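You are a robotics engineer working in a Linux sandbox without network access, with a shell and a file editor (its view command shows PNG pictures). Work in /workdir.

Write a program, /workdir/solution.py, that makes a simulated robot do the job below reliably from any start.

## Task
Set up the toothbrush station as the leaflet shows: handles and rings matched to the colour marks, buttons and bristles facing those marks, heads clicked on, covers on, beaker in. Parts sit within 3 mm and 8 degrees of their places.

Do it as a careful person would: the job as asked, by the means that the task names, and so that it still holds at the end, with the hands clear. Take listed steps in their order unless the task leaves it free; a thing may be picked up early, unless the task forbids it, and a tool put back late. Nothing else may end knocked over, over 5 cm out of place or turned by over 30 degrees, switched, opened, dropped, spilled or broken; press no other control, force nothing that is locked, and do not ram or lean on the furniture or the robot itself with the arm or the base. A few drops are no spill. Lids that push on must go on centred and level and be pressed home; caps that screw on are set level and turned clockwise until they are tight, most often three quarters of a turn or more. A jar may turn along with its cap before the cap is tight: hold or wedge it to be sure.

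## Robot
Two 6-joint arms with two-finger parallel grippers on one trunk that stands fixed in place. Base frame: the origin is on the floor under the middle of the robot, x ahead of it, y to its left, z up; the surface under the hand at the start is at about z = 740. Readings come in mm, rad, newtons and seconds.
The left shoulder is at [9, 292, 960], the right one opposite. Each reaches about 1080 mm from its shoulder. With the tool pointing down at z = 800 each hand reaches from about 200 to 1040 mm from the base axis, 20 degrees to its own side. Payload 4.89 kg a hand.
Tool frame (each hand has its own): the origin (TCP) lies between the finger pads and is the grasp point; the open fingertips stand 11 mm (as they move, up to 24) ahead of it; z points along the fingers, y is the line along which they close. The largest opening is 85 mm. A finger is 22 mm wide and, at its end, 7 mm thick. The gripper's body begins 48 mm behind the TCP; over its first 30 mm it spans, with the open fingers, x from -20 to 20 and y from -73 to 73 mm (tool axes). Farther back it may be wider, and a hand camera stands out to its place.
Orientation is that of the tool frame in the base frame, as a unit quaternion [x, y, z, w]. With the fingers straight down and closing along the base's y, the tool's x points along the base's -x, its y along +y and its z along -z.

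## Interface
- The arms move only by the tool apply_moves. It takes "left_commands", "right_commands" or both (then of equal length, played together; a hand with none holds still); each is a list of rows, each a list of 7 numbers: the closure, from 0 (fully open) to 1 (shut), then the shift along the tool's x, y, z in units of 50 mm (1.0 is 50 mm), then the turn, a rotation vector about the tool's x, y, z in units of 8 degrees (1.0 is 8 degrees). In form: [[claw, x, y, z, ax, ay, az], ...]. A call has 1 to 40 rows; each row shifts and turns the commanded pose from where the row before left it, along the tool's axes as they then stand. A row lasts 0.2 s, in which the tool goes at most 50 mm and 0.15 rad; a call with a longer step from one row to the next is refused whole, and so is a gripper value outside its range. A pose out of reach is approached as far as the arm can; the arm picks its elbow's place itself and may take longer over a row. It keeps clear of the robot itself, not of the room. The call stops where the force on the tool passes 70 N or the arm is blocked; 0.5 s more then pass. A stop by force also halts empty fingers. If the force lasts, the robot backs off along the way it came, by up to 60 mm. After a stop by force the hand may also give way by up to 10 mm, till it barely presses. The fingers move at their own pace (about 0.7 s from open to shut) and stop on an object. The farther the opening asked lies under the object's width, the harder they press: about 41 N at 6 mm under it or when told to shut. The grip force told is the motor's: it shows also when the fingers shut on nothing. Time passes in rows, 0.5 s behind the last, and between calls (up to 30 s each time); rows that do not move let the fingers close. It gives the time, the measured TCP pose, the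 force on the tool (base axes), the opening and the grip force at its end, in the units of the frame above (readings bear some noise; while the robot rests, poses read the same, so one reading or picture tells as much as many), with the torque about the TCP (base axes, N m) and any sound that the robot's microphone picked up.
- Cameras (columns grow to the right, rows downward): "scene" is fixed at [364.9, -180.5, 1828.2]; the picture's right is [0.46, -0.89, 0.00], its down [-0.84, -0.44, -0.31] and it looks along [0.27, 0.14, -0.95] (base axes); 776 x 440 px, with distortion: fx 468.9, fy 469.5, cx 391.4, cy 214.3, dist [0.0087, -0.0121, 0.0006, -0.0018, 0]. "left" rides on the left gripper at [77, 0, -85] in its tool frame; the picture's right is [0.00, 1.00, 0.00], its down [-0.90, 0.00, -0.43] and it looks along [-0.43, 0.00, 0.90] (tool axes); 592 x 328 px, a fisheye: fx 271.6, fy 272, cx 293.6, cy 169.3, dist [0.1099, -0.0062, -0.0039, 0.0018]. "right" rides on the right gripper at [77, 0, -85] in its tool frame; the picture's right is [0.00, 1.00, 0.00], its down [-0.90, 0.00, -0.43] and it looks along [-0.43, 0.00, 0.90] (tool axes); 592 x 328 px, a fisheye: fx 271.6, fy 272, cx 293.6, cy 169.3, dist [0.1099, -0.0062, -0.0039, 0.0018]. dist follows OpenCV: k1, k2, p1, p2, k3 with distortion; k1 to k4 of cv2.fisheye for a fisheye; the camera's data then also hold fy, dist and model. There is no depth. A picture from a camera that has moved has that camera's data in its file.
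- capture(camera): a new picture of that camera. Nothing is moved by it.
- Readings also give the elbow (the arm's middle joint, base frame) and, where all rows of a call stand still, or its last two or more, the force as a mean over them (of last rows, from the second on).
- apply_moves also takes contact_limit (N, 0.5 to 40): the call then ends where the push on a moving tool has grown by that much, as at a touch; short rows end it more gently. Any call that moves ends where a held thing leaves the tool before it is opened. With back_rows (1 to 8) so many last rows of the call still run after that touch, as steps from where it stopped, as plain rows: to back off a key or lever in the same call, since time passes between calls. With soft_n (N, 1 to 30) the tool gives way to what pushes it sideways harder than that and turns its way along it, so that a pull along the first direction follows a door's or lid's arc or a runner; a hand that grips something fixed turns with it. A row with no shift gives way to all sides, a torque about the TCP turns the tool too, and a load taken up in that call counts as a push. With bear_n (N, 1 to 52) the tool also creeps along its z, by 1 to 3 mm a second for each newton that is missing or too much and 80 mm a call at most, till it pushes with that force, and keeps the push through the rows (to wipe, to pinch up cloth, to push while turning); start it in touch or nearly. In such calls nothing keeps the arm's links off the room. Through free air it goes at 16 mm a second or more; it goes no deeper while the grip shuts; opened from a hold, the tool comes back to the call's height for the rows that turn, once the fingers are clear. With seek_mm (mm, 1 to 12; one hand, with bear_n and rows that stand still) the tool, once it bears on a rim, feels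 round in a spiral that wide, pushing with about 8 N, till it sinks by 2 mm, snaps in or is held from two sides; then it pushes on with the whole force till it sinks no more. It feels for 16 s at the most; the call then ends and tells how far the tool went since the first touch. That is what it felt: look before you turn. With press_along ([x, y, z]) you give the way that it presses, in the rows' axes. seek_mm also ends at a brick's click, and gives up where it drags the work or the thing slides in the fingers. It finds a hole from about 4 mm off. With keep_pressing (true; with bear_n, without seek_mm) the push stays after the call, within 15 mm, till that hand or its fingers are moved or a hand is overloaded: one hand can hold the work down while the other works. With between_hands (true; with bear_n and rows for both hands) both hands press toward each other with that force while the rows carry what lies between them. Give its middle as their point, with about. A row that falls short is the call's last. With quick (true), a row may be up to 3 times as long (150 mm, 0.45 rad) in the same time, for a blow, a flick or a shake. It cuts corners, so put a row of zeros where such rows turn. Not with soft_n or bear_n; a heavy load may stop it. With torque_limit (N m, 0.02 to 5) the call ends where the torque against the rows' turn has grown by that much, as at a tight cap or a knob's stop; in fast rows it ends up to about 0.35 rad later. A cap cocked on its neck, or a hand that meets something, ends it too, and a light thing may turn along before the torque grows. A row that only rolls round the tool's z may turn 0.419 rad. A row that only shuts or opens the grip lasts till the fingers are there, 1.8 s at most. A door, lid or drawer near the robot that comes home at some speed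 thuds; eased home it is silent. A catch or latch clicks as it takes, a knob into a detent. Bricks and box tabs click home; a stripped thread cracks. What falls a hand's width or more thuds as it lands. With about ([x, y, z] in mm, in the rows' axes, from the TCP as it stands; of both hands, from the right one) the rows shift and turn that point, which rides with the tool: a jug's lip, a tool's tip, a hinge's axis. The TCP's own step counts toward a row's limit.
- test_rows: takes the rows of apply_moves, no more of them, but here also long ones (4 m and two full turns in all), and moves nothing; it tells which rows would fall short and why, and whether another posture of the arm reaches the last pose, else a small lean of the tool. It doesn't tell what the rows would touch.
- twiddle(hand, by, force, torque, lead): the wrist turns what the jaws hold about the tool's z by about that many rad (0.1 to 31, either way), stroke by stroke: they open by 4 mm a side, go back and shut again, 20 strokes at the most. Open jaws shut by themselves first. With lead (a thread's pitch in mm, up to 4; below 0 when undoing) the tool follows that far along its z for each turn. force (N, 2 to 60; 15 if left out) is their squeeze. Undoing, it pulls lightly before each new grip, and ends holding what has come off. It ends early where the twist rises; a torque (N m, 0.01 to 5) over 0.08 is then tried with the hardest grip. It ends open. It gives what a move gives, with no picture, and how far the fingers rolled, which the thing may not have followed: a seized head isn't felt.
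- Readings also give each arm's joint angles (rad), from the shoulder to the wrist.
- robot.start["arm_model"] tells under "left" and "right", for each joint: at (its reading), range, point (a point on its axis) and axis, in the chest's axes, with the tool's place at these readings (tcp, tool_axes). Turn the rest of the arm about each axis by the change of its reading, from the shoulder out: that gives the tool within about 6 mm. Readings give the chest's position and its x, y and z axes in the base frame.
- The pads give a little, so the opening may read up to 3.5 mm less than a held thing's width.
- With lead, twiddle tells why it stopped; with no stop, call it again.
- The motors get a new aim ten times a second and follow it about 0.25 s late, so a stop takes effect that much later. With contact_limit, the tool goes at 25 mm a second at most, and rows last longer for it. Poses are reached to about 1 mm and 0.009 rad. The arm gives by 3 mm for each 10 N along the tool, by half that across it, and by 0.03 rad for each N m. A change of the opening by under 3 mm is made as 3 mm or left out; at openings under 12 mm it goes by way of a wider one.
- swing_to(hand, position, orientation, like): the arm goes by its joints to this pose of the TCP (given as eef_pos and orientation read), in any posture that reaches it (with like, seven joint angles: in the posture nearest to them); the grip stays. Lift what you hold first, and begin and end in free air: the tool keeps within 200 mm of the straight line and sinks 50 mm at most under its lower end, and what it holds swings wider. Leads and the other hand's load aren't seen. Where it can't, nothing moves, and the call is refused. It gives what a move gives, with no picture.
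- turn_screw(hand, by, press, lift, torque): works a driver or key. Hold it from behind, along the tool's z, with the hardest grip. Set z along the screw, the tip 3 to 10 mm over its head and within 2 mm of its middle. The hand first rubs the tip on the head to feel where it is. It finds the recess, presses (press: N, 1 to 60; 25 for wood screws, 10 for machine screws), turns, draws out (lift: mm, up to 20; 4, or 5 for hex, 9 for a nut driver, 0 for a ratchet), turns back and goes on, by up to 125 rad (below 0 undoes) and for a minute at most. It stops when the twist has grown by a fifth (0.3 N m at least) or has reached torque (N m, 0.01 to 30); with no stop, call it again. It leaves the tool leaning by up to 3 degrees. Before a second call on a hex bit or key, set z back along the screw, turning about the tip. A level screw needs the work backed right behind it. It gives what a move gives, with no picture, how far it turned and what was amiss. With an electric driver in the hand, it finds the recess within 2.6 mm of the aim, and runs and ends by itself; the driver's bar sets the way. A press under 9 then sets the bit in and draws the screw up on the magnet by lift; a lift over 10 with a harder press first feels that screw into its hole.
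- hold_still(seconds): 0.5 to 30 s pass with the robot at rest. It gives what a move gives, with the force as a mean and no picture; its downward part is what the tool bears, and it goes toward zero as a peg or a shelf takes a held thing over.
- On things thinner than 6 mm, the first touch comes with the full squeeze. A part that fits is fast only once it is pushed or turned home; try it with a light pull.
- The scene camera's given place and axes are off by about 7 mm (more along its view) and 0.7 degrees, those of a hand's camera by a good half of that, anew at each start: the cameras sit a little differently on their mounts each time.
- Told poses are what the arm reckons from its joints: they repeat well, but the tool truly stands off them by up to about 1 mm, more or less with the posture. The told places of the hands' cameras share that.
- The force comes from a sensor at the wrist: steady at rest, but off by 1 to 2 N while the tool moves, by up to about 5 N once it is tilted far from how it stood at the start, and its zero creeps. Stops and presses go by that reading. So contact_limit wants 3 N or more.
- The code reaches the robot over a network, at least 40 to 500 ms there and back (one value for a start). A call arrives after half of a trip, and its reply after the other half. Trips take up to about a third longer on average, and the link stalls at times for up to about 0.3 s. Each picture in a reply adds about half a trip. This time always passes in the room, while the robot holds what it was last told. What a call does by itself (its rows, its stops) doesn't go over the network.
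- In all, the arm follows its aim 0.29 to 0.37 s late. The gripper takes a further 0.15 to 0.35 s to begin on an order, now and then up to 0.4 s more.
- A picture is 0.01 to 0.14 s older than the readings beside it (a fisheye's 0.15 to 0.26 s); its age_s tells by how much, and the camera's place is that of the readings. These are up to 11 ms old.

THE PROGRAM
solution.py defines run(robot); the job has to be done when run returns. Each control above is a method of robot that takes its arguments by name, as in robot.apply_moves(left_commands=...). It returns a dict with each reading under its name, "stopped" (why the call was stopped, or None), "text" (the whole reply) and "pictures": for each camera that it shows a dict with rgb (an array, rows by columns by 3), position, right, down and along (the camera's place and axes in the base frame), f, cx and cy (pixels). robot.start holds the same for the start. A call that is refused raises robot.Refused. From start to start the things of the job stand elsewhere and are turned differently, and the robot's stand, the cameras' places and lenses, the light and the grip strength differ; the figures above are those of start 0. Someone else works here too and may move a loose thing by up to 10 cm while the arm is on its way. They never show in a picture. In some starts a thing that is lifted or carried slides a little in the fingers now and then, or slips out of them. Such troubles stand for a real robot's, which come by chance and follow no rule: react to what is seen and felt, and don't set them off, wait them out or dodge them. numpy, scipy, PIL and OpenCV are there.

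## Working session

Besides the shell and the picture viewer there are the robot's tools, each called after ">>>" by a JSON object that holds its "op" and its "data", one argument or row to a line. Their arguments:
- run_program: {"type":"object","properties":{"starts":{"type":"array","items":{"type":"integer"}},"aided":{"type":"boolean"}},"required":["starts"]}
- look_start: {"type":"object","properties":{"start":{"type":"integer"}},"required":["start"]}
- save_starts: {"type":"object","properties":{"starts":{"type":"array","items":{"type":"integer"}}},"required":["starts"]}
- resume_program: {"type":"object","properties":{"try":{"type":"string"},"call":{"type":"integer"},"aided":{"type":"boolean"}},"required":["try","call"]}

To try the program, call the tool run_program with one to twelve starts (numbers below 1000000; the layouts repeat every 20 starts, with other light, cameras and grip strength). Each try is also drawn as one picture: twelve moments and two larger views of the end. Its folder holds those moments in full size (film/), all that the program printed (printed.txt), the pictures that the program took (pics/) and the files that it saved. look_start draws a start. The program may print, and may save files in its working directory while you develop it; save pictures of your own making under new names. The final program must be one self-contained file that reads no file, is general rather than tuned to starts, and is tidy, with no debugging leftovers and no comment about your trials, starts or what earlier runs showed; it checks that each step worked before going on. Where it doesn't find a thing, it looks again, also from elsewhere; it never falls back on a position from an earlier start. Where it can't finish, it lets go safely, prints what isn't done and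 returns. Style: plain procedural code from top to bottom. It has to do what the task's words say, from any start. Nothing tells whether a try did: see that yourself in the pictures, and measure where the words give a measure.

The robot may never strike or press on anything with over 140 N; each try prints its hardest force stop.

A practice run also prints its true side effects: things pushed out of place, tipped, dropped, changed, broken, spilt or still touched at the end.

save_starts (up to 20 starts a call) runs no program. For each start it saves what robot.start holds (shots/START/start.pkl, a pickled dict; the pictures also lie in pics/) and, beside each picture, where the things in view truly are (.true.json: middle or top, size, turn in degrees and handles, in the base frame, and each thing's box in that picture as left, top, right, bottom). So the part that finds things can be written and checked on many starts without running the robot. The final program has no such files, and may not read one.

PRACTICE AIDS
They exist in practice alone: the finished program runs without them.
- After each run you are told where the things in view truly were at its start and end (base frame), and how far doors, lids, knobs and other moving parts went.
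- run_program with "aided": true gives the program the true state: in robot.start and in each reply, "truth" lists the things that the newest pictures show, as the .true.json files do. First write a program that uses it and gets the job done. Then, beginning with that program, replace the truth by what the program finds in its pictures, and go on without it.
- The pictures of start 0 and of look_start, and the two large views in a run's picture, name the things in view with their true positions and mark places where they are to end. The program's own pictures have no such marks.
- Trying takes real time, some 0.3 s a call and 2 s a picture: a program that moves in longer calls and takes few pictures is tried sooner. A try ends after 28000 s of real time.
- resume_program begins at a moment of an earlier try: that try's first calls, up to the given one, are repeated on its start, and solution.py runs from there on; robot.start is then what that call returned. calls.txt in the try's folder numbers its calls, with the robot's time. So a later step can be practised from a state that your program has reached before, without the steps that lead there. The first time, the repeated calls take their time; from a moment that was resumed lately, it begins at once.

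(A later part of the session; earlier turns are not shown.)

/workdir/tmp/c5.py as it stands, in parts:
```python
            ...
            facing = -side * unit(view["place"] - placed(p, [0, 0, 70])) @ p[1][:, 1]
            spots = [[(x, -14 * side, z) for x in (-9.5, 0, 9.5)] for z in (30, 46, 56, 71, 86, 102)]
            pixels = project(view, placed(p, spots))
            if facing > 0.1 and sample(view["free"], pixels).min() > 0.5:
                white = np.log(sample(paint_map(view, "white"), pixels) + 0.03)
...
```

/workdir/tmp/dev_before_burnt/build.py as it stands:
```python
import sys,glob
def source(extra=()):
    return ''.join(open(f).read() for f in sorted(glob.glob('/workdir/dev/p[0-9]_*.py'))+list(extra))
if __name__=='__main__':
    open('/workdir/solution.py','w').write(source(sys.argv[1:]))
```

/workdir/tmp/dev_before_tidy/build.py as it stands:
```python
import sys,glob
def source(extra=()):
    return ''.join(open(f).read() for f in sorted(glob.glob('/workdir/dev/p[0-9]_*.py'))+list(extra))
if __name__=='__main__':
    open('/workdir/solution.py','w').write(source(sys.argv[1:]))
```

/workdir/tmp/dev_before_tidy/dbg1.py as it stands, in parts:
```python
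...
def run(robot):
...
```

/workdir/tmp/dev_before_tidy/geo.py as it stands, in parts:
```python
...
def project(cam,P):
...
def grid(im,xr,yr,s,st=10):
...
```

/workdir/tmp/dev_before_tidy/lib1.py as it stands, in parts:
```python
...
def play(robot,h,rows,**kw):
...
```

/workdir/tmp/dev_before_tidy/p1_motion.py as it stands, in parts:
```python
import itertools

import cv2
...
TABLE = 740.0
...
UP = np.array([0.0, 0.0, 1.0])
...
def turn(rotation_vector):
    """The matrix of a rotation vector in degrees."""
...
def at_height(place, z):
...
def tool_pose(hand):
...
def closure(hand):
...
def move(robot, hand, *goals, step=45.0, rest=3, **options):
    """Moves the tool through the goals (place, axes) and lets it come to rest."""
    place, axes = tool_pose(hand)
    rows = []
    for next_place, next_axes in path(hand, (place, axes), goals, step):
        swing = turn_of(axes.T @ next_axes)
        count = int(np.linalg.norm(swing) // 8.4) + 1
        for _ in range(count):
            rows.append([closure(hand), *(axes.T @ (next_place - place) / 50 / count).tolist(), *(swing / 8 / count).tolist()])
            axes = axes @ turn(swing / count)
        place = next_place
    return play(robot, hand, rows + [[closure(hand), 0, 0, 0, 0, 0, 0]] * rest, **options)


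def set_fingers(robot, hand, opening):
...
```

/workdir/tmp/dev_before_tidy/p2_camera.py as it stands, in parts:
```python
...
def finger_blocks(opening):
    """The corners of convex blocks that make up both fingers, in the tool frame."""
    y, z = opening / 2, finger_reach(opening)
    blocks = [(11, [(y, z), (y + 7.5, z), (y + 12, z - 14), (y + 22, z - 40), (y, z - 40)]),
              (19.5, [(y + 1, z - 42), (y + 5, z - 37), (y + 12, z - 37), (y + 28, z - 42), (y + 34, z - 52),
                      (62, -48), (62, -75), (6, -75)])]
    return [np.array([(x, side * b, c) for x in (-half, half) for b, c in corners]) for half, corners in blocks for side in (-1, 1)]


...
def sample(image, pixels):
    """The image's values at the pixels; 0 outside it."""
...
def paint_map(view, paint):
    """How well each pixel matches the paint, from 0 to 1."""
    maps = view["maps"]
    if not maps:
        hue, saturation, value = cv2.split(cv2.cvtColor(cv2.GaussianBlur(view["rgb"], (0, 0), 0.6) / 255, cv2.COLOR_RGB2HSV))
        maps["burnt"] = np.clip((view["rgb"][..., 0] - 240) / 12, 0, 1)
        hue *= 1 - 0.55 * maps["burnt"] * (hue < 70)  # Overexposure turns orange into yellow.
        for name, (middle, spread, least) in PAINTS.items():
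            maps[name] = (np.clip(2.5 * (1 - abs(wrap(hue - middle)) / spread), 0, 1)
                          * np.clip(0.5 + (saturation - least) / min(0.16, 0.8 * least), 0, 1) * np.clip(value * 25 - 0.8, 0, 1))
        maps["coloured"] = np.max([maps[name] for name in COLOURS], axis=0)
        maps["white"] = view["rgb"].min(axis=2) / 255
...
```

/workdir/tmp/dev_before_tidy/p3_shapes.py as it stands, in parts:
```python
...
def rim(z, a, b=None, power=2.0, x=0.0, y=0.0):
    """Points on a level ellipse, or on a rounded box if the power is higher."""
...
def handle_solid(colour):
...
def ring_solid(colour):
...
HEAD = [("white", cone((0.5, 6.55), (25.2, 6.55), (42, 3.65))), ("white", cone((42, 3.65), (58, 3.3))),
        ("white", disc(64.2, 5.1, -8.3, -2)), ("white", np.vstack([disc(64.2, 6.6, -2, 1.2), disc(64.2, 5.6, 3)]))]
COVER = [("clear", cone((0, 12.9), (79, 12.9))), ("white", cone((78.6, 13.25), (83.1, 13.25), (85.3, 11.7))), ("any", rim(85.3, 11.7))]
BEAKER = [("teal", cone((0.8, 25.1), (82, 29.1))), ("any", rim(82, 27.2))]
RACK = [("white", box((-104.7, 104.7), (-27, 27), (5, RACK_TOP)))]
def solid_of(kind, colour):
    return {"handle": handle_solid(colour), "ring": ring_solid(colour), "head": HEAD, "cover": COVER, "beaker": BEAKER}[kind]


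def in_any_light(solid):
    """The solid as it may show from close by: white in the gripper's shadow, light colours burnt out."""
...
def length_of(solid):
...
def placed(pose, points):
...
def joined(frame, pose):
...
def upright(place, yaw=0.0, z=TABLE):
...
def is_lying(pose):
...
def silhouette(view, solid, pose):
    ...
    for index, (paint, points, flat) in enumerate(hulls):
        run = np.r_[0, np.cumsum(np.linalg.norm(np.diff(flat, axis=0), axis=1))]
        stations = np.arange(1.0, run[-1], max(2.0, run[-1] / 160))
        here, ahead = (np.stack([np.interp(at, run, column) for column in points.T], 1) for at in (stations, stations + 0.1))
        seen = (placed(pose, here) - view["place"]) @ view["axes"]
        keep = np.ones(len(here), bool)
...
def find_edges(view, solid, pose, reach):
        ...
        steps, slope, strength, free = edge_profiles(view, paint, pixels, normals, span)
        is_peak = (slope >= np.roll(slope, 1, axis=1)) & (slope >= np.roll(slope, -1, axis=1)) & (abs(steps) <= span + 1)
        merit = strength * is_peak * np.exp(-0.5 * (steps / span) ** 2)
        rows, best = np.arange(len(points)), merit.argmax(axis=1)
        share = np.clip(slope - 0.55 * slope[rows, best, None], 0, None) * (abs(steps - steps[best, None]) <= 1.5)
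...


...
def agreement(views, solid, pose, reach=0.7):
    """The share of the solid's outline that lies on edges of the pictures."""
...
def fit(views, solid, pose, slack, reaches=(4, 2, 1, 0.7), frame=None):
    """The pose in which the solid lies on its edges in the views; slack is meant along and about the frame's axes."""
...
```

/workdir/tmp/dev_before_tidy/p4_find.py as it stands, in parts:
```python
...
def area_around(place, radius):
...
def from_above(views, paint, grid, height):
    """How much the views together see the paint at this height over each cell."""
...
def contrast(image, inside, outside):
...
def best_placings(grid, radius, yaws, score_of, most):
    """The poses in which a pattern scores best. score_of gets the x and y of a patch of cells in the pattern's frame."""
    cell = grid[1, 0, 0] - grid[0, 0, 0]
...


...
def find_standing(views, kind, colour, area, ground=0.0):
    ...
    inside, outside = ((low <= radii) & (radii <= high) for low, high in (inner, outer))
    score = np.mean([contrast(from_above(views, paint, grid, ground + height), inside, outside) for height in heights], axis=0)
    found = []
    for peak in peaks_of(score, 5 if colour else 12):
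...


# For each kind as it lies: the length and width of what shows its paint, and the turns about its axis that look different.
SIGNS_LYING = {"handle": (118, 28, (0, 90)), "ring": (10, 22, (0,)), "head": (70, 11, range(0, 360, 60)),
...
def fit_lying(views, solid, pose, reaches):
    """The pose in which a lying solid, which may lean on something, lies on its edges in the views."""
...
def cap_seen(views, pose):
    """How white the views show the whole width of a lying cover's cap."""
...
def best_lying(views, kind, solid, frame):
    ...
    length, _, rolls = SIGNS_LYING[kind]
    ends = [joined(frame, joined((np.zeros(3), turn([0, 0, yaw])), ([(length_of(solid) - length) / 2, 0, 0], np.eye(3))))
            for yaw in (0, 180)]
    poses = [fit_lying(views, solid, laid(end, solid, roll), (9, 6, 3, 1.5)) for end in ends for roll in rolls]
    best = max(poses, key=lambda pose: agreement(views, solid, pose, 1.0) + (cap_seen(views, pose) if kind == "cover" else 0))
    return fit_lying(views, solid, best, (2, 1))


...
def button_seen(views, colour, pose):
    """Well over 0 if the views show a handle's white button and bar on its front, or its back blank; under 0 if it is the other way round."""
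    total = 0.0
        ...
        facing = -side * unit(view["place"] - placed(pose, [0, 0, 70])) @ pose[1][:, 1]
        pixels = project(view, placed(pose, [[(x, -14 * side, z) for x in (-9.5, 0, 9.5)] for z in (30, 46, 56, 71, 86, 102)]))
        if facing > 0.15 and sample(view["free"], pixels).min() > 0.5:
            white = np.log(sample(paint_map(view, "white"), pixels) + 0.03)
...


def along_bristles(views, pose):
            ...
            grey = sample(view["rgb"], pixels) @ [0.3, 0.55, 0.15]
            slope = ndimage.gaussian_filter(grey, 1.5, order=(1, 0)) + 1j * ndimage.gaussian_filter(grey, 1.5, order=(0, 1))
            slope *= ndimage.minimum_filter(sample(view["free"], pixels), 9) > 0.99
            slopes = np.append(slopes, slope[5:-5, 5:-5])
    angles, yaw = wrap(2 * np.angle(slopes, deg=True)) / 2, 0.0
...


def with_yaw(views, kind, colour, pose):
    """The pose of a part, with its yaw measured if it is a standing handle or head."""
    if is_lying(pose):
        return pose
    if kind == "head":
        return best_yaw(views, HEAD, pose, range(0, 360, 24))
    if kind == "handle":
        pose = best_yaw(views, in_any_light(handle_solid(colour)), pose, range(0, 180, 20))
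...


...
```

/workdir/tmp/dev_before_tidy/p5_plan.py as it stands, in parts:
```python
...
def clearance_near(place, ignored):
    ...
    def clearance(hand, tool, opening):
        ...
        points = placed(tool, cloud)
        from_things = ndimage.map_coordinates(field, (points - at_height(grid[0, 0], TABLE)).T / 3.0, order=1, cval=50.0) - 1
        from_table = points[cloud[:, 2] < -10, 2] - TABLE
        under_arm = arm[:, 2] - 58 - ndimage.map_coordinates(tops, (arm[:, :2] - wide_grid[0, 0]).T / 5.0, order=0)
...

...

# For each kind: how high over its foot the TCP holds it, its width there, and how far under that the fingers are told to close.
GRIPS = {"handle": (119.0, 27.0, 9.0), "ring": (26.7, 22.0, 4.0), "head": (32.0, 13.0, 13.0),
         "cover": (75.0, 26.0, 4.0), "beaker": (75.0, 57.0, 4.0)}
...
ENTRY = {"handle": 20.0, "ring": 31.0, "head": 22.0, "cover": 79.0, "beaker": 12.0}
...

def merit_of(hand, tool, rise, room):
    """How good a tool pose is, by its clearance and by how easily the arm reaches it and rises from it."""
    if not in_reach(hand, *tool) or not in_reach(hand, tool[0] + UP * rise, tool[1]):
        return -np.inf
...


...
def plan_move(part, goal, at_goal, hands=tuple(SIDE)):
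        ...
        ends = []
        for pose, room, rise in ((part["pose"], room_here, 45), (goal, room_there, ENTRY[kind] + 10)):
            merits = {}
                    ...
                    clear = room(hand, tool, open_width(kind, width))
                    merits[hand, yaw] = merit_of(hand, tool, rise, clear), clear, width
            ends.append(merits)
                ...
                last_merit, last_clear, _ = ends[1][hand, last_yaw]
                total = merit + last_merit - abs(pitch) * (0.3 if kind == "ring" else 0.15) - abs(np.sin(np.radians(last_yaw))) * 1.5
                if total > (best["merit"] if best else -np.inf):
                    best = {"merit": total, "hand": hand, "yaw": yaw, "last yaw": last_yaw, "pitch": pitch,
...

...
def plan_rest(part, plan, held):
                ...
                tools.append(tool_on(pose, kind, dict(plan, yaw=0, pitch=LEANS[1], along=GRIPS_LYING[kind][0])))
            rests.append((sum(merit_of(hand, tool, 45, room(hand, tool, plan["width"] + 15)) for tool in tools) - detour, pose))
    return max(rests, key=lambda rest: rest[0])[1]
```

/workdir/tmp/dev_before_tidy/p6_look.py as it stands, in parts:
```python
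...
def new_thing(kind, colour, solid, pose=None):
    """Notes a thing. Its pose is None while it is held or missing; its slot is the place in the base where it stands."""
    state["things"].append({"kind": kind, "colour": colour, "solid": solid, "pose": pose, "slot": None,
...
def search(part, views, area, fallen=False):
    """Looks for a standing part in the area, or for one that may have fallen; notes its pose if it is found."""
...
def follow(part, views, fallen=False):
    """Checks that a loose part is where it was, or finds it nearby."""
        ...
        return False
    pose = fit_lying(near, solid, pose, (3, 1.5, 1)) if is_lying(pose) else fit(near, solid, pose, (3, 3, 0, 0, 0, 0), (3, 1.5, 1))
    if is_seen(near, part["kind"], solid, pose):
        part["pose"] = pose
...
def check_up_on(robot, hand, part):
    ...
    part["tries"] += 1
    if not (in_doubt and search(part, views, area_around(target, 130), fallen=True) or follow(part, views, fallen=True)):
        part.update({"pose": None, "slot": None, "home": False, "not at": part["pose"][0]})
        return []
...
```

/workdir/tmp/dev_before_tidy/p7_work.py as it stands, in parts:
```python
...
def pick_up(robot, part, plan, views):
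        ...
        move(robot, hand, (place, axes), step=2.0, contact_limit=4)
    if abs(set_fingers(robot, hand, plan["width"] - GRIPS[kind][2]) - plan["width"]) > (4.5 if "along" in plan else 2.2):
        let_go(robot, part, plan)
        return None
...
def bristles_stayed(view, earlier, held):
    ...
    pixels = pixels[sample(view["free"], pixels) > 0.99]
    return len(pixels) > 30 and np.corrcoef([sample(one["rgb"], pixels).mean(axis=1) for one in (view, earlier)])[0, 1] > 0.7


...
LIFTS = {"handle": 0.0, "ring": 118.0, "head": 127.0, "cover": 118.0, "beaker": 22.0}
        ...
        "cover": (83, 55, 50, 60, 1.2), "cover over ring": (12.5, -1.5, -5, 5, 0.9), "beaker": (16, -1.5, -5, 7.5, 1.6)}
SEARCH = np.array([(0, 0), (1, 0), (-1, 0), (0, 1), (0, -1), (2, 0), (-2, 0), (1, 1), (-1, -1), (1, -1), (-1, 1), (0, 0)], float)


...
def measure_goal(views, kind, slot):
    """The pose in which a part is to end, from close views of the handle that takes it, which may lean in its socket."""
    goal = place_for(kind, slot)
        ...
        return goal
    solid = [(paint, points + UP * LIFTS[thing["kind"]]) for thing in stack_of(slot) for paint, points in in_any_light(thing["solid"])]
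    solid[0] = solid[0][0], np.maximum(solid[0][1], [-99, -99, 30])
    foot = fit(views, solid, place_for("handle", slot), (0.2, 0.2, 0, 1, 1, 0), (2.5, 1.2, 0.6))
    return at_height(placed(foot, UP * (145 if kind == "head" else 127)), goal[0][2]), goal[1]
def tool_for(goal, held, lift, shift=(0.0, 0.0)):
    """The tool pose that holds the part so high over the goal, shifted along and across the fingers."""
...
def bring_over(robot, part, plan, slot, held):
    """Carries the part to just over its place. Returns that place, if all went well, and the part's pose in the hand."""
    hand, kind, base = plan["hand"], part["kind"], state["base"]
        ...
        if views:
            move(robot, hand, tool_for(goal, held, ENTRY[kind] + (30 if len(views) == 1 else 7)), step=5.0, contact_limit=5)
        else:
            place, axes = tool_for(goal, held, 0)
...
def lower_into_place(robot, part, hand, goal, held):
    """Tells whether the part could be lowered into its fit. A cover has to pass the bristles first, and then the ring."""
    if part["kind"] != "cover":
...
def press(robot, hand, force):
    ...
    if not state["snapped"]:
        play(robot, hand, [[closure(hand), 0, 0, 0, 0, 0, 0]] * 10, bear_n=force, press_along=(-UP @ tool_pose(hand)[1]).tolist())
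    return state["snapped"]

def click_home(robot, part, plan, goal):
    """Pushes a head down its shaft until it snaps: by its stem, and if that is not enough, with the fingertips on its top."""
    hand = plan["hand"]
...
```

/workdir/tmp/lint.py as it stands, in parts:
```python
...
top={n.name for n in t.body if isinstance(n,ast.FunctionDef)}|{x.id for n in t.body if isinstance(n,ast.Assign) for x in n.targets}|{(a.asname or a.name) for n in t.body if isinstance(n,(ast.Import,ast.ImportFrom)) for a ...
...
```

```bash
cd /workdir && python3 - <<'E'
import glob,re
F={f:open(f).read() for f in sorted(glob.glob('dev/p[0-9]_*.py'))}
def sub(a,b):
    hits=[f for f in F if a in F[f]]; assert len(hits)==1 and F[hits[0]].count(a)==1,(a,hits); F[hits[0]]=F[hits[0]].replace(a,b)
sub('import itertools\n','''"""Sets up the toothbrush station with the two hand cameras.

The hands survey the table and calibrate their cameras on the base. Then, kind by kind in the leaflet's order, each part
is looked at closely, gripped, carried to its place, felt into its fit, let go and inspected. What slipped, fell or was
moved is found again, stood up if it lies, and put in place anew. Lengths are in mm and angles in degrees; a pose is a
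pair of a place and a matrix of axes.
"""
import itertools
''')
sub('''        for _ in range(count):
            rows.append([closure(hand), *(axes.T @ (next_place - place) / 50 / count).tolist(), *(swing / 8 / count).tolist()])
''','''        for _ in range(count):
            shift = axes.T @ (next_place - place)
            rows.append([closure(hand), *(shift / 50 / count).tolist(), *(swing / 8 / count).tolist()])
''')
sub('''for b, c in corners]) for half, corners in blocks''','''for b, c in corners])
            for half, corners in blocks''')
sub('''        hue, saturation, value = cv2.split(cv2.cvtColor(cv2.GaussianBlur(view["rgb"], (0, 0), 0.6) / 255, cv2.COLOR_RGB2HSV))
''','''        smooth = cv2.GaussianBlur(view["rgb"], (0, 0), 0.6) / 255
        hue, saturation, value = cv2.split(cv2.cvtColor(smooth, cv2.COLOR_RGB2HSV))
''')
sub('''0.8 * least), 0, 1) * np.clip(value''','''0.8 * least), 0, 1)
                          * np.clip(value''')
sub('''(85.3, 11.7))), ("any", rim(85.3, 11.7))]''','''(85.3, 11.7))),
         ("any", rim(85.3, 11.7))]''')
sub('''    return {"handle": handle_solid(colour), "ring": ring_solid(colour), "head": HEAD, "cover": COVER, "beaker": BEAKER}[kind]
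''','''    return {"handle": handle_solid(colour), "ring": ring_solid(colour),
            "head": HEAD, "cover": COVER, "beaker": BEAKER}[kind]
''')
sub('''        run = np.r_[0, np.cumsum(np.linalg.norm(np.diff(flat, axis=0), axis=1))]
        stations = np.arange(1.0, run[-1], max(2.0, run[-1] / 160))
        here, ahead = (np.stack([np.interp(at, run, column) for column in points.T], 1) for at in (stations, stations + 0.1))
''','''        arc = np.r_[0, np.cumsum(np.linalg.norm(np.diff(flat, axis=0), axis=1))]
        stations = np.arange(1.0, arc[-1], max(2.0, arc[-1] / 160))
        here, ahead = (np.stack([np.interp(at, arc, column) for column in points.T], 1)
                       for at in (stations, stations + 0.1))
''')
sub(''' & (slope >= np.roll(slope, -1, axis=1)) & (abs(steps) <= span + 1)
''',''' & (slope >= np.roll(slope, -1, axis=1))
        is_peak &= abs(steps) <= span + 1
''')
sub('''score_of gets the x and y of a patch of cells in the pattern's frame.''','''score_of gets the x and y of cells in the pattern's frame.''')
sub('''    score = np.mean([contrast(from_above(views, paint, grid, ground + height), inside, outside) for height in heights], axis=0)
''','''    layers = [from_above(views, paint, grid, ground + height) for height in heights]
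    score = np.mean([contrast(layer, inside, outside) for layer in layers], axis=0)
''')
sub('''and the turns about its axis that look different.''','''and the rolls that look different.''')
sub('''    ends = [joined(frame, joined((np.zeros(3), turn([0, 0, yaw])), ([(length_of(solid) - length) / 2, 0, 0], np.eye(3))))
            for yaw in (0, 180)]
''','''    off_middle = upright(((length_of(solid) - length) / 2, 0), 0, 0)
    ends = [joined(frame, joined(upright((0, 0), yaw, 0), off_middle)) for yaw in (0, 180)]
''')
sub('''    best = max(poses, key=lambda pose: agreement(views, solid, pose, 1.0) + (cap_seen(views, pose) if kind == "cover" else 0))
    return fit_lying(views, solid, best, (2, 1))
''','''    shares = [agreement(views, solid, pose, 1.0) + (cap_seen(views, pose) if kind == "cover" else 0) for pose in poses]
    return fit_lying(views, solid, poses[np.argmax(shares)], (2, 1))
''')
sub('''"""Well over 0 if the views show a handle's white button and bar on its front, or its back blank; under 0 if it is the other way round."""''',
    '''"""Over 0 if the views show a handle's white button and bar on its front, or its back blank; under 0 if reversed."""''')
sub('''        pixels = project(view, placed(pose, [[(x, -14 * side, z) for x in (-9.5, 0, 9.5)] for z in (30, 46, 56, 71, 86, 102)]))
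''','''        spots = [[(x, -14 * side, z) for x in (-9.5, 0, 9.5)] for z in (30, 46, 56, 71, 86, 102)]
        pixels = project(view, placed(pose, spots))
''')
sub('''            slope = ndimage.gaussian_filter(grey, 1.5, order=(1, 0)) + 1j * ndimage.gaussian_filter(grey, 1.5, order=(0, 1))
            slope *= ndimage.minimum_filter(sample(view["free"], pixels), 9) > 0.99
''','''            across, along = (ndimage.gaussian_filter(grey, 1.5, order=order) for order in ((1, 0), (0, 1)))
            slope = (across + 1j * along) * (ndimage.minimum_filter(sample(view["free"], pixels), 9) > 0.99)
''')
sub('''        from_things = ndimage.map_coordinates(field, (points - at_height(grid[0, 0], TABLE)).T / 3.0, order=1, cval=50.0) - 1
''','''        cells = (points - at_height(grid[0, 0], TABLE)).T / 3.0
        from_things = ndimage.map_coordinates(field, cells, order=1, cval=50.0) - 1
''')
sub('''its width there, and how far under that the fingers are told to close.''','''its width there, and by how much the fingers squeeze it.''')
sub('''                total = merit + last_merit - abs(pitch) * (0.3 if kind == "ring" else 0.15) - abs(np.sin(np.radians(last_yaw))) * 1.5
''','''                total = (merit + last_merit - abs(pitch) * (0.3 if kind == "ring" else 0.15)
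                         - abs(np.sin(np.radians(last_yaw))) * 1.5)
''')
sub('''            rests.append((sum(merit_of(hand, tool, 45, room(hand, tool, plan["width"] + 15)) for tool in tools) - detour, pose))
''','''            merits = [merit_of(hand, tool, 45, room(hand, tool, plan["width"] + 15)) for tool in tools]
            rests.append((sum(merits) - detour, pose))
''')
sub('def merit_of(hand, tool, rise, room):','def merit_of(hand, tool, lift, room):')
sub('tool[0] + UP * rise, tool[1])','tool[0] + UP * lift, tool[1])')
sub('for pose, room, rise in','for pose, room, lift in')
sub('merit_of(hand, tool, rise, clear)','merit_of(hand, tool, lift, clear)')
sub('''its slot is the place in the base where it stands."""''','''its slot is its place in the base, once it is there."""''')
sub('''"""Notes a thing. Its pose is None while it is held or missing; its slot is its place in the base, once it is there."""''',
    '''"""Notes a thing. Its pose is None while it is held or missing; its slot is None until it stands in the base."""''')
sub('''    pose = fit_lying(near, solid, pose, (3, 1.5, 1)) if is_lying(pose) else fit(near, solid, pose, (3, 3, 0, 0, 0, 0), (3, 1.5, 1))
''','''    if is_lying(pose):
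        pose = fit_lying(near, solid, pose, (3, 1.5, 1))
    else:
        pose = fit(near, solid, pose, (3, 3, 0, 0, 0, 0), (3, 1.5, 1))
''')
sub('''    if not (in_doubt and search(part, views, area_around(target, 130), fallen=True) or follow(part, views, fallen=True)):
''','''    found = in_doubt and search(part, views, area_around(target, 130), fallen=True)
    if not found and not follow(part, views, fallen=True):
''')
sub('''    if abs(set_fingers(robot, hand, plan["width"] - GRIPS[kind][2]) - plan["width"]) > (4.5 if "along" in plan else 2.2):
''','''    width = set_fingers(robot, hand, plan["width"] - GRIPS[kind][2])
    if abs(width - plan["width"]) > (4.5 if "along" in plan else 2.2):
''')
sub('''    return len(pixels) > 30 and np.corrcoef([sample(one["rgb"], pixels).mean(axis=1) for one in (view, earlier)])[0, 1] > 0.7
''','''    if len(pixels) <= 30:
        return False
    return np.corrcoef([sample(one["rgb"], pixels).mean(axis=1) for one in (view, earlier)])[0, 1] > 0.7
''')
sub('''SEARCH = np.array([(0, 0), (1, 0), (-1, 0), (0, 1), (0, -1), (2, 0), (-2, 0), (1, 1), (-1, -1), (1, -1), (-1, 1), (0, 0)], float)''',
    '''SEARCH = np.array([(0, 0), (1, 0), (-1, 0), (0, 1), (0, -1), (2, 0), (-2, 0),
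                   (1, 1), (-1, -1), (1, -1), (-1, 1), (0, 0)], float)''')
sub('''from close views of the handle that takes it, which may lean in its socket."""''','''from close views of its handle, which may lean in the socket."""''')
sub('''    solid = [(paint, points + UP * LIFTS[thing["kind"]]) for thing in stack_of(slot) for paint, points in in_any_light(thing["solid"])]
''','''    solid = [(paint, points + UP * LIFTS[thing["kind"]])
             for thing in stack_of(slot) for paint, points in in_any_light(thing["solid"])]
''')
sub('''Returns that place, if all went well, and the part's pose in the hand."""''','''Returns that place, if all went well, and its pose in the hand."""''')
sub('''            move(robot, hand, tool_for(goal, held, ENTRY[kind] + (30 if len(views) == 1 else 7)), step=5.0, contact_limit=5)
''','''            lift = ENTRY[kind] + (30 if len(views) == 1 else 7)
            move(robot, hand, tool_for(goal, held, lift), step=5.0, contact_limit=5)
''')
sub('''A cover has to pass the bristles first, and then the ring."""''','''A cover passes the bristles first, and then the ring."""''')
sub('''        play(robot, hand, [[closure(hand), 0, 0, 0, 0, 0, 0]] * 10, bear_n=force, press_along=(-UP @ tool_pose(hand)[1]).tolist())
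''','''        down = (-UP @ tool_pose(hand)[1]).tolist()
        play(robot, hand, [[closure(hand), 0, 0, 0, 0, 0, 0]] * 10, bear_n=force, press_along=down)
''')
sub('''"""Pushes a head down its shaft until it snaps: by its stem, and if that is not enough, with the fingertips on its top."""''',
    '''"""Pushes a head down until it snaps: by its stem, and if that is not enough, with the fingertips on its top."""''')
for f,s in F.items(): open(f,'w').write(s)
E
python3 dev/build.py && python3 tmp/lint.py; awk 'length>120{print FILENAME":"FNR}' dev/p*.py; python3 dev/build.py dev/dbg1.py
```

```text
unused top ['run']
move unused [] undefined ['rest', 'step'] shadows []
1607 lines; >120: 0 >130: 0
```

>>> {"op": "run_program", "data": {
  "starts": [61,62,63,64,65,66,67,68],
  "aided": false
}}

```text
start 61: the program ran to its end; ended at 1414 s after 689 calls; force stops 0; side effects: none; picture: runs/030_start61/film.png
truly, at the start (base frame, mm): charging base middle [643.0, 166.0, 757.0], turned 170.0 degrees; green brush handle middle [482.0, 421.0, 814.0], turned 91.0 degrees; green ring middle [903.0, 426.0, 744.0], turned -108.0 degrees; clear brush cover middle [605.0, -178.0, 782.0], turned 135.0 degrees; orange brush handle middle [539.0, 474.0, 814.0], turned -102.0 degrees; orange ring middle [638.0, 487.0, 744.0], turned -158.0 degrees; clear brush cover middle [844.0, 43.0, 782.0], turned 107.0 degrees; purple brush handle middle [647.0, 324.0, 814.0], turned -124.0 degrees; purple ring middle [683.0, 586.0, 744.0], turned -87.0 degrees; clear brush cover middle [599.0, -317.0, 782.0], turned -18.0 degrees; pink brush handle middle [619.0, 389.0, 814.0], turned -174.0 degrees; pink ring middle [677.0, -7.0, 744.0], turned 114.0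 degrees; clear brush cover middle [752.0, -386.0, 782.0], turned -111.0 degrees; teal rinse beaker middle [533.0, -134.0, 781.0], turned -113.0 degrees; brush head middle [741.0, -134.0, 783.0], turned -62.0 degrees; brush head middle [744.0, -188.0, 783.0], turned -127.0 degrees
truly, at the end (base frame, mm): charging base middle [643.0, 166.0, 757.0], turned 170.0 degrees; green brush handle middle [756.0, 146.0, 828.0], turned 172.0 degrees; green ring middle [756.0, 145.0, 876.0], turned -121.0 degrees; clear brush cover middle [756.0, 145.0, 914.0], turned 125.0 degrees; orange brush handle middle [701.0, 155.0, 828.0], turned 170.0 degrees; orange ring middle [701.0, 156.0, 876.0], turned -168.0 degrees; clear brush cover middle [701.0, 156.0, 914.0], turned 111.0 degrees; purple brush handle middle [648.0, 165.0, 828.0], turned 169.0 degrees; purple ring middle [648.0, 166.0, 876.0], turned -98.0 degrees; clear brush cover middle [594.0, 176.0, 914.0], turned 152.0 degrees; pink brush handle middle [594.0, 175.0, 828.0], turned 171.0 degrees; pink ring middle [594.0, 175.0, 876.0], turned 104.0 degrees; clear brush cover middle [648.0, 166.0, 914.0], turned 59.0 degrees; teal rinse beaker middle [533.0, 186.0, 803.0], turned -123.0 degrees; brush head middle [756.0, 146.0, 916.0], turned 170.0 degrees; brush head middle [648.0, 166.0, 916.0], turned 171.0 degrees

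start 62: the program ran to its end; ended at 1440 s after 742 calls; force stops 0; side effects: none; picture: runs/030_start62/film.png
truly, at the start (base frame, mm): charging base middle [638.0, 85.0, 757.0], turned -93.0 degrees; green brush handle middle [812.0, 173.0, 814.0], turned 68.0 degrees; green ring middle [437.0, 445.0, 744.0], turned 146.0 degrees; clear brush cover middle [673.0, -106.0, 782.0], turned -107.0 degrees; orange brush handle middle [813.0, 294.0, 814.0], turned 72.0 degrees; orange ring middle [730.0, 22.0, 744.0], turned 17.0 degrees; clear brush cover middle [730.0, -159.0, 782.0], turned 106.0 degrees; purple brush handle middle [539.0, 176.0, 814.0], turned -145.0 degrees; purple ring middle [500.0, 118.0, 744.0], turned 10.0 degrees; clear brush cover middle [791.0, -250.0, 782.0], turned -163.0 degrees; pink brush handle middle [744.0, 115.0, 814.0], turned 138.0 degrees; pink ring middle [747.0, 228.0, 744.0], turned -117.0 degrees; clear brush cover middle [527.0, -281.0, 782.0], turned 37.0 degrees; teal rinse beaker middle [495.0, -14.0, 781.0], turned 4.0 degrees; brush head middle [627.0, -197.0, 783.0], turned -58.0 degrees; brush head middle [634.0, -250.0, 783.0], turned -123.0 degrees
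truly, at the end (base frame, mm): charging base middle [638.0, 85.0, 757.0], turned -93.0 degrees; green brush handle middle [645.0, 200.0, 828.0], turned -94.0 degrees; green ring middle [646.0, 200.0, 876.0], turned 54.0 degrees; clear brush cover middle [646.0, 200.0, 914.0], turned 160.0 degrees; orange brush handle middle [642.0, 145.0, 828.0], turned -94.0 degrees; orange ring middle [642.0, 144.0, 876.0], turned -105.0 degrees; clear brush cover middle [642.0, 144.0, 914.0], turned 12.0 degrees; purple brush handle middle [639.0, 91.0, 828.0], turned -95.0 degrees; purple ring middle [639.0, 91.0, 876.0], turned -80.0 degrees; clear brush cover middle [639.0, 91.0, 914.0], turned 103.0 degrees; pink brush handle middle [636.0, 36.0, 828.0], turned -93.0 degrees; pink ring middle [635.0, 35.0, 876.0], turned 63.0 degrees; clear brush cover middle [635.0, 35.0, 914.0], turned -56.0 degrees; teal rinse beaker middle [631.0, -26.0, 803.0], turned 90.0 degrees; brush head middle [645.0, 200.0, 916.0], turned -92.0 degrees; brush head middle [635.0, 36.0, 916.0], turned -93.0 degrees

start 63: the program ran to its end; ended at 2012 s after 912 calls; force stops 0; side effects: none; picture: runs/030_start63/film.png
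truly, at the start (base frame, mm): charging base middle [560.0, 65.0, 757.0], turned -74.0 degrees; green brush handle middle [641.0, 312.0, 814.0], turned -118.0 degrees; green ring middle [739.0, 17.0, 744.0], turned 32.0 degrees; clear brush cover middle [513.0, -234.0, 782.0], turned -99.0 degrees; orange brush handle middle [830.0, 226.0, 814.0], turned 113.0 degrees; orange ring middle [949.0, 319.0, 744.0], turned 108.0 degrees; clear brush cover middle [762.0, -179.0, 782.0], turned -59.0 degrees; purple brush handle middle [541.0, 261.0, 814.0], turned 4.0 degrees; purple ring middle [704.0, 205.0, 744.0], turned -9.0 degrees; clear brush cover middle [800.0, -348.0, 782.0], turned 79.0 degrees; pink brush handle middle [804.0, 522.0, 814.0], turned 105.0 degrees; pink ring middle [815.0, 405.0, 744.0], turned 0.0 degrees; clear brush cover middle [812.0, -197.0, 782.0], turned -7.0 degrees; teal rinse beaker middle [773.0, -73.0, 781.0], turned -60.0 degrees; brush head middle [664.0, -139.0, 783.0], turned -62.0 degrees; brush head middle [666.0, -193.0, 783.0], turned -127.0 degrees
truly, at the end (base frame, mm): charging base middle [560.0, 65.0, 757.0], turned -74.0 degrees; green brush handle middle [528.0, 176.0, 828.0], turned -74.0 degrees; green ring middle [528.0, 175.0, 876.0], turned 62.0 degrees; clear brush cover middle [559.0, 70.0, 914.0], turned -173.0 degrees; orange brush handle middle [544.0, 123.0, 828.0], turned -74.0 degrees; orange ring middle [544.0, 123.0, 876.0], turned -9.0 degrees; clear brush cover middle [544.0, 123.0, 914.0], turned -127.0 degrees; purple brush handle middle [559.0, 70.0, 828.0], turned -73.0 degrees; purple ring middle [559.0, 70.0, 876.0], turned -129.0 degrees; clear brush cover middle [528.0, 175.0, 914.0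], turned 5.0 degrees; pink brush handle middle [575.0, 17.0, 828.0], turned -73.0 degrees; pink ring middle [574.0, 17.0, 876.0], turned -51.0 degrees; clear brush cover middle [574.0, 17.0, 914.0], turned -120.0 degrees; teal rinse beaker middle [591.0, -42.0, 803.0], turned 52.0 degrees; brush head middle [528.0, 175.0, 916.0], turned -73.0 degrees; brush head middle [543.0, 123.0, 916.0], turned -75.0 degrees

start 64: the program ran to its end; ended at 1417 s after 740 calls; force stops 0; side effects: none; picture: runs/030_start64/film.png
truly, at the start (base frame, mm): charging base middle [543.0, 5.0, 757.0], turned -87.0 degrees; green brush handle middle [522.0, 493.0, 814.0], turned -136.0 degrees; green ring middle [601.0, 507.0, 744.0], turned 17.0 degrees; clear brush cover middle [770.0, -293.0, 782.0], turned 1.0 degrees; orange brush handle middle [686.0, 127.0, 814.0], turned -137.0 degrees; orange ring middle [464.0, 458.0, 744.0], turned -90.0 degrees; clear brush cover middle [695.0, -51.0, 782.0], turned -127.0 degrees; purple brush handle middle [700.0, 43.0, 814.0], turned -139.0 degrees; purple ring middle [705.0, 195.0, 744.0], turned -8.0 degrees; clear brush cover middle [750.0, -155.0, 782.0], turned -77.0 degrees; pink brush handle middle [527.0, 347.0, 814.0], turned 118.0 degrees; pink ring middle [631.0, 65.0, 744.0], turned 151.0 degrees; clear brush cover middle [410.0, -447.0, 782.0], turned -8.0 degrees; teal rinse beaker middle [767.0, -50.0, 781.0], turned 77.0 degrees; brush head middle [610.0, -247.0, 783.0], turned -84.0 degrees; brush head middle [592.0, -299.0, 783.0], turned -149.0 degrees
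truly, at the end (base frame, mm): charging base middle [543.0, 5.0, 757.0], turned -87.0 degrees; green brush handle middle [536.0, 119.0, 828.0], turned -87.0 degrees; green ring middle [536.0, 120.0, 876.0], turned -68.0 degrees; clear brush cover middle [542.0, 10.0, 914.0], turned -86.0 degrees; orange brush handle middle [540.0, 65.0, 828.0], turned -87.0 degrees; orange ring middle [540.0, 65.0, 876.0], turned -176.0 degrees; clear brush cover middle [537.0, 119.0, 914.0], turned 145.0 degrees; purple brush handle middle [543.0, 10.0, 828.0], turned -86.0 degrees; purple ring middle [542.0, 10.0, 876.0], turned -96.0 degrees; clear brush cover middle [545.0, -44.0, 914.0], turned -164.0 degrees; pink brush handle middle [546.0, -45.0, 828.0], turned -88.0 degrees; pink ring middle [545.0, -45.0, 876.0], turned -104.0 degrees; clear brush cover middle [540.0, 65.0, 914.0], turned -96.0 degrees; teal rinse beaker middle [549.0, -105.0, 803.0], turned 171.0 degrees; brush head middle [542.0, 10.0, 916.0], turned -85.0 degrees; brush head middle [545.0, -45.0, 916.0], turned -88.0 degrees

start 65: the program ran to its end; ended at 1341 s after 686 calls; force stops 0; side effects: none; picture: runs/030_start65/film.png
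truly, at the start (base frame, mm): charging base middle [492.0, 25.0, 757.0], turned 90.0 degrees; green brush handle middle [630.0, 137.0, 814.0], turned 20.0 degrees; green ring middle [768.0, 79.0, 744.0], turned -135.0 degrees; clear brush cover middle [795.0, -241.0, 782.0], turned 1.0 degrees; orange brush handle middle [812.0, 245.0, 814.0], turned 55.0 degrees; orange ring middle [541.0, 355.0, 744.0], turned -19.0 degrees; clear brush cover middle [522.0, -413.0, 782.0], turned -109.0 degrees; purple brush handle middle [698.0, 56.0, 814.0], turned 38.0 degrees; purple ring middle [536.0, 289.0, 744.0], turned 54.0 degrees; clear brush cover middle [475.0, -213.0, 782.0], turned 85.0 degrees; pink brush handle middle [742.0, 415.0, 814.0], turned -78.0 degrees; pink ring middle [583.0, -24.0, 744.0], turned -159.0 degrees; clear brush cover middle [335.0, -159.0, 782.0], turned 93.0 degrees; teal rinse beaker middle [782.0, -121.0, 781.0], turned -41.0 degrees; brush head middle [585.0, -186.0, 783.0], turned -74.0 degrees; brush head middle [576.0, -239.0, 783.0], turned -139.0 degrees
truly, at the end (base frame, mm): charging base middle [492.0, 25.0, 757.0], turned 90.0 degrees; green brush handle middle [492.0, -91.0, 828.0], turned 89.0 degrees; green ring middle [492.0, -91.0, 876.0], turned -46.0 degrees; clear brush cover middle [492.0, -91.0, 914.0], turned 91.0 degrees; orange brush handle middle [493.0, -35.0, 828.0], turned 89.0 degrees; orange ring middle [493.0, -35.0, 876.0], turned 67.0 degrees; clear brush cover middle [492.0, 19.0, 914.0], turned -19.0 degrees; purple brush handle middle [492.0, 20.0, 828.0], turned 89.0 degrees; purple ring middle [492.0, 19.0, 876.0], turned 142.0 degrees; clear brush cover middle [493.0, -35.0, 914.0],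 turned 174.0 degrees; pink brush handle middle [492.0, 75.0, 828.0], turned 90.0 degrees; pink ring middle [493.0, 74.0, 876.0], turned 100.0 degrees; clear brush cover middle [493.0, 74.0, 914.0], turned -177.0 degrees; teal rinse beaker middle [492.0, 136.0, 803.0], turned -130.0 degrees; brush head middle [493.0, -91.0, 916.0], turned 92.0 degrees; brush head middle [493.0, 20.0, 916.0], turned 93.0 degrees

start 66: the program ran to its end; ended at 1659 s after 742 calls; force stops 0; side effects: none; picture: runs/030_start66/film.png
truly, at the start (base frame, mm): charging base middle [606.0, -14.0, 757.0], turned -141.0 degrees; green brush handle middle [797.0, 37.0, 814.0], turned -119.0 degrees; green ring middle [889.0, 241.0, 744.0], turned 121.0 degrees; clear brush cover middle [865.0, 7.0, 782.0], turned 157.0 degrees; orange brush handle middle [834.0, 304.0, 814.0], turned -131.0 degrees; orange ring middle [920.0, 288.0, 744.0], turned -52.0 degrees; clear brush cover middle [795.0, -46.0, 782.0], turned 127.0 degrees; purple brush handle middle [704.0, 358.0, 814.0], turned -150.0 degrees; purple ring middle [602.0, 156.0, 744.0], turned 74.0 degrees; clear brush cover middle [617.0, -208.0, 782.0], turned 139.0 degrees; pink brush handle middle [802.0, 109.0, 814.0], turned 3.0 degrees; pink ring middle [895.0, 93.0, 744.0], turned 139.0 degrees; clear brush cover middle [946.0, -298.0, 782.0], turned 85.0 degrees; teal rinse beaker middle [912.0, -220.0, 781.0], turned -9.0 degrees; brush head middle [687.0, -244.0, 783.0], turned -62.0 degrees; brush head middle [690.0, -298.0, 783.0], turned -127.0 degrees
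truly, at the end (base frame, mm): charging base middle [606.0, -14.0, 757.0], turned -141.0 degrees; green brush handle middle [696.0, 58.0, 828.0], turned -140.0 degrees; green ring middle [696.0, 58.0, 876.0], turned 25.0 degrees; clear brush cover middle [568.0, -45.0, 914.0], turned 167.0 degrees; orange brush handle middle [653.0, 24.0, 828.0], turned -141.0 degrees; orange ring middle [653.0, 24.0, 876.0], turned -65.0 degrees; clear brush cover middle [653.0, 24.0, 914.0], turned 167.0 degrees; purple brush handle middle [610.0, -11.0, 828.0], turned -141.0 degrees; purple ring middle [610.0, -11.0, 876.0], turned -72.0 degrees; clear brush cover middle [697.0, 58.0, 914.0], turned 177.0 degrees; pink brush handle middle [567.0, -45.0, 828.0], turned -141.0 degrees; pink ring middle [568.0, -45.0, 876.0], turned -29.0 degrees; clear brush cover middle [610.0, -11.0, 914.0], turned 91.0 degrees; teal rinse beaker middle [519.0, -83.0, 803.0], turned 14.0 degrees; brush head middle [696.0, 58.0, 916.0], turned -141.0 degrees; brush head middle [567.0, -45.0, 916.0], turned -141.0 degrees

start 67: the program ran to its end; ended at 1423 s after 700 calls; force stops 0; side effects: none; picture: runs/030_start67/film.png
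truly, at the start (base frame, mm): charging base middle [721.0, 79.0, 757.0], turned -175.0 degrees; green brush handle middle [875.0, 462.0, 814.0], turned 60.0 degrees; green ring middle [547.0, 296.0, 744.0], turned 9.0 degrees; clear brush cover middle [839.0, -97.0, 782.0], turned 93.0 degrees; orange brush handle middle [913.0, 167.0, 814.0], turned -43.0 degrees; orange ring middle [912.0, 375.0, 744.0], turned 18.0 degrees; clear brush cover middle [675.0, -36.0, 782.0], turned -12.0 degrees; purple brush handle middle [653.0, 337.0, 814.0], turned -4.0 degrees; purple ring middle [649.0, 205.0, 744.0], turned 71.0 degrees; clear brush cover middle [913.0, 106.0, 782.0], turned 134.0 degrees; pink brush handle middle [613.0, 401.0, 814.0], turned 90.0 degrees; pink ring middle [875.0, 301.0, 744.0], turned -140.0 degrees; clear brush cover middle [833.0, -153.0, 782.0], turned 63.0 degrees; teal rinse beaker middle [932.0, -237.0, 781.0], turned -107.0 degrees; brush head middle [668.0, -118.0, 783.0], turned -60.0 degrees; brush head middle [673.0, -172.0, 783.0], turned -125.0 degrees
truly, at the end (base frame, mm): charging base middle [721.0, 79.0, 757.0], turned -175.0 degrees; green brush handle middle [835.0, 89.0, 828.0], turned -175.0 degrees; green ring middle [835.0, 88.0, 876.0], turned 15.0 degrees; clear brush cover middle [780.0, 85.0, 914.0], turned 38.0 degrees; orange brush handle middle [781.0, 85.0, 828.0], turned -175.0 degrees; orange ring middle [780.0, 85.0, 876.0], turned -16.0 degrees; clear brush cover middle [835.0, 88.0, 914.0], turned -7.0 degrees; purple brush handle middle [726.0, 79.0, 828.0], turned -174.0 degrees; purple ring middle [726.0, 79.0, 876.0], turned 74.0 degrees; clear brush cover middle [671.0, 76.0, 914.0],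 turned 169.0 degrees; pink brush handle middle [671.0, 75.0, 828.0], turned -174.0 degrees; pink ring middle [671.0, 76.0, 876.0], turned -135.0 degrees; clear brush cover middle [726.0, 79.0, 914.0], turned 68.0 degrees; teal rinse beaker middle [610.0, 70.0, 803.0], turned -117.0 degrees; brush head middle [835.0, 89.0, 916.0], turned -175.0 degrees; brush head middle [781.0, 85.0, 916.0], turned -175.0 degrees

start 68: the program ran to its end; ended at 2079 s after 1068 calls; force stops 0; side effects: none; picture: runs/030_start68/film.png
truly, at the start (base frame, mm): charging base middle [557.0, -14.0, 757.0], turned 123.0 degrees; green brush handle middle [529.0, 199.0, 814.0], turned 122.0 degrees; green ring middle [592.0, 227.0, 744.0], turned -22.0 degrees; clear brush cover middle [788.0, -84.0, 782.0], turned -27.0 degrees; orange brush handle middle [413.0, 327.0, 814.0], turned 26.0 degrees; orange ring middle [572.0, 339.0, 744.0], turned -88.0 degrees; clear brush cover middle [733.0, -76.0, 782.0], turned 83.0 degrees; purple brush handle middle [819.0, 79.0, 814.0], turned -46.0 degrees; purple ring middle [516.0, 376.0, 744.0], turned -64.0 degrees; clear brush cover middle [799.0, -316.0, 782.0], turned -107.0 degrees; pink brush handle middle [870.0, 318.0, 814.0], turned -134.0 degrees; pink ring middle [418.0, 217.0, 744.0], turned 1.0 degrees; clear brush cover middle [613.0, -476.0, 782.0], turned 75.0 degrees; teal rinse beaker middle [804.0, -201.0, 781.0], turned -19.0 degrees; brush head middle [688.0, -240.0, 783.0], turned -103.0 degrees; brush head middle [654.0, -283.0, 783.0], turned -168.0 degrees
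truly, at the end (base frame, mm): charging base middle [557.0, -14.0, 757.0], turned 123.0 degrees; green brush handle middle [620.0, -111.0, 828.0], turned 124.0 degrees; green ring middle [620.0, -111.0, 876.0], turned 99.0 degrees; clear brush cover middle [590.0, -66.0, 914.0], turned 96.0 degrees; orange brush handle middle [590.0, -65.0, 828.0], turned 122.0 degrees; orange ring middle [590.0, -65.0, 876.0], turned -141.0 degrees; clear brush cover middle [530.0, 28.0, 914.0], turned 56.0 degrees; purple brush handle middle [560.0, -18.0, 828.0], turned 123.0 degrees; purple ring middle [560.0, -18.0, 876.0], turned -125.0 degrees; clear brush cover middle [560.0, -17.0, 914.0], turned -162.0 degrees; pink brush handle middle [530.0, 28.0, 828.0], turned 123.0 degrees; pink ring middle [530.0, 28.0, 876.0], turned -53.0 degrees; clear brush cover middle [620.0, -111.0, 914.0], turned -162.0 degrees; teal rinse beaker middle [497.0, 79.0, 803.0], turned -76.0 degrees; brush head middle [531.0, 28.0, 916.0], turned 124.0 degrees; brush head middle [590.0, -65.0, 916.0], turned 124.0 degrees
```

```bash
cd /workdir && ls && ls dev tmp | head -100 && cat dev/build.py
```

```text
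dev
pics
runs
shots
solution.py
start0
tmp
dev:
build.py
cal20.pkl
cal20b.pkl
cal_start0.pkl
dbg0.py
dbg1.py
geo.py
lib0.py
lib1.py
mont.py
off.py
p1_motion.py
p2_camera.py
p3_shapes.py
p4_find.py
p5_plan.py
p6_look.py
p7_work.py
t_drop.py
t_head.py
t_key.py
t_slide.py
t_slip.py

tmp:
a.py
a1.py
a2.py
a3.py
a4.py
a5.py
a6.py
a7.py
a8.py
b1.py
b2.py
b3.py
b4.py
b5.py
brief.py
built.py
c3.py
c4.py
c5.py
c6.py
c7.py
c8.py
c9.py
cal.py
cal0.pkl
crop.py
crop2.py
d1.py
d2.py
d3.py
dev_before_burnt
dev_before_lying
dev_before_tidy
ds.py
e1.py
e2.py
e3.py
e4.py
e5.py
e5_0.txt
e5_1.txt
e6.py
e7.py
e8.py
e9.py
ends.py
f1.py
f2.py
f3.py
g1.py
g2.py
g3.py
g4.py
g5.py
g6.py
g7.py
g8.py
g9.py
heads.pkl
held.pkl
ims0.pkl
ims1.pkl
inhand.py
k47.py
lint.py
m.png
m2.png
m40.png
m43.png
mount42.pkl
moved.py
o.txt
o0
o1
import sys,glob
def source(extra=()):
    return ''.join(open(f).read() for f in sorted(glob.glob('/workdir/dev/p[0-9]_*.py'))+list(extra))
if __name__=='__main__':
    open('/workdir/solution.py','w').write(source(sys.argv[1:]))
```

```bash
cd /workdir && cat tmp/brief.py; ls -d tries/* 2>/dev/null | tail -12; ls -d */ 
```

```text
# brief.py RUN : only the installs that are not plain successes
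import sys,re
for r in sys.argv[1:]:
    txt=open(f'/workdir/runs/{r}/out.txt').read(); print('#####',r)
    for b in re.split(r'(?m)^(?=== |survey|end t|Traceback)',txt):
        if b.startswith('survey'): print(b.split('\n')[0][:150], 'MISSING' if 'None' in b else ''); continue
        if not b.strip() or ('-> True' in b and 'true_up' not in b and '!!' not in b): continue
        if 'DROP' in b: print(' '.join(re.search(r'DROP.*',b)[0].split())); continue
        o=[]
        for l in b.strip().split('\n'):
            l=' '.join(l.split()); l=re.sub(r'\[ ','[',l); l=re.sub(r'(\d\d\d)\.\d*',r'\1',l); l=re.sub(r' t \d+| home False| ag| slot \d|== install ','',l)
            if l.startswith(('goal','held')): continue
            o.append(l[:130])
        print(' | '.join(o))
dev/
pics/
runs/
shots/
start0/
tmp/
```

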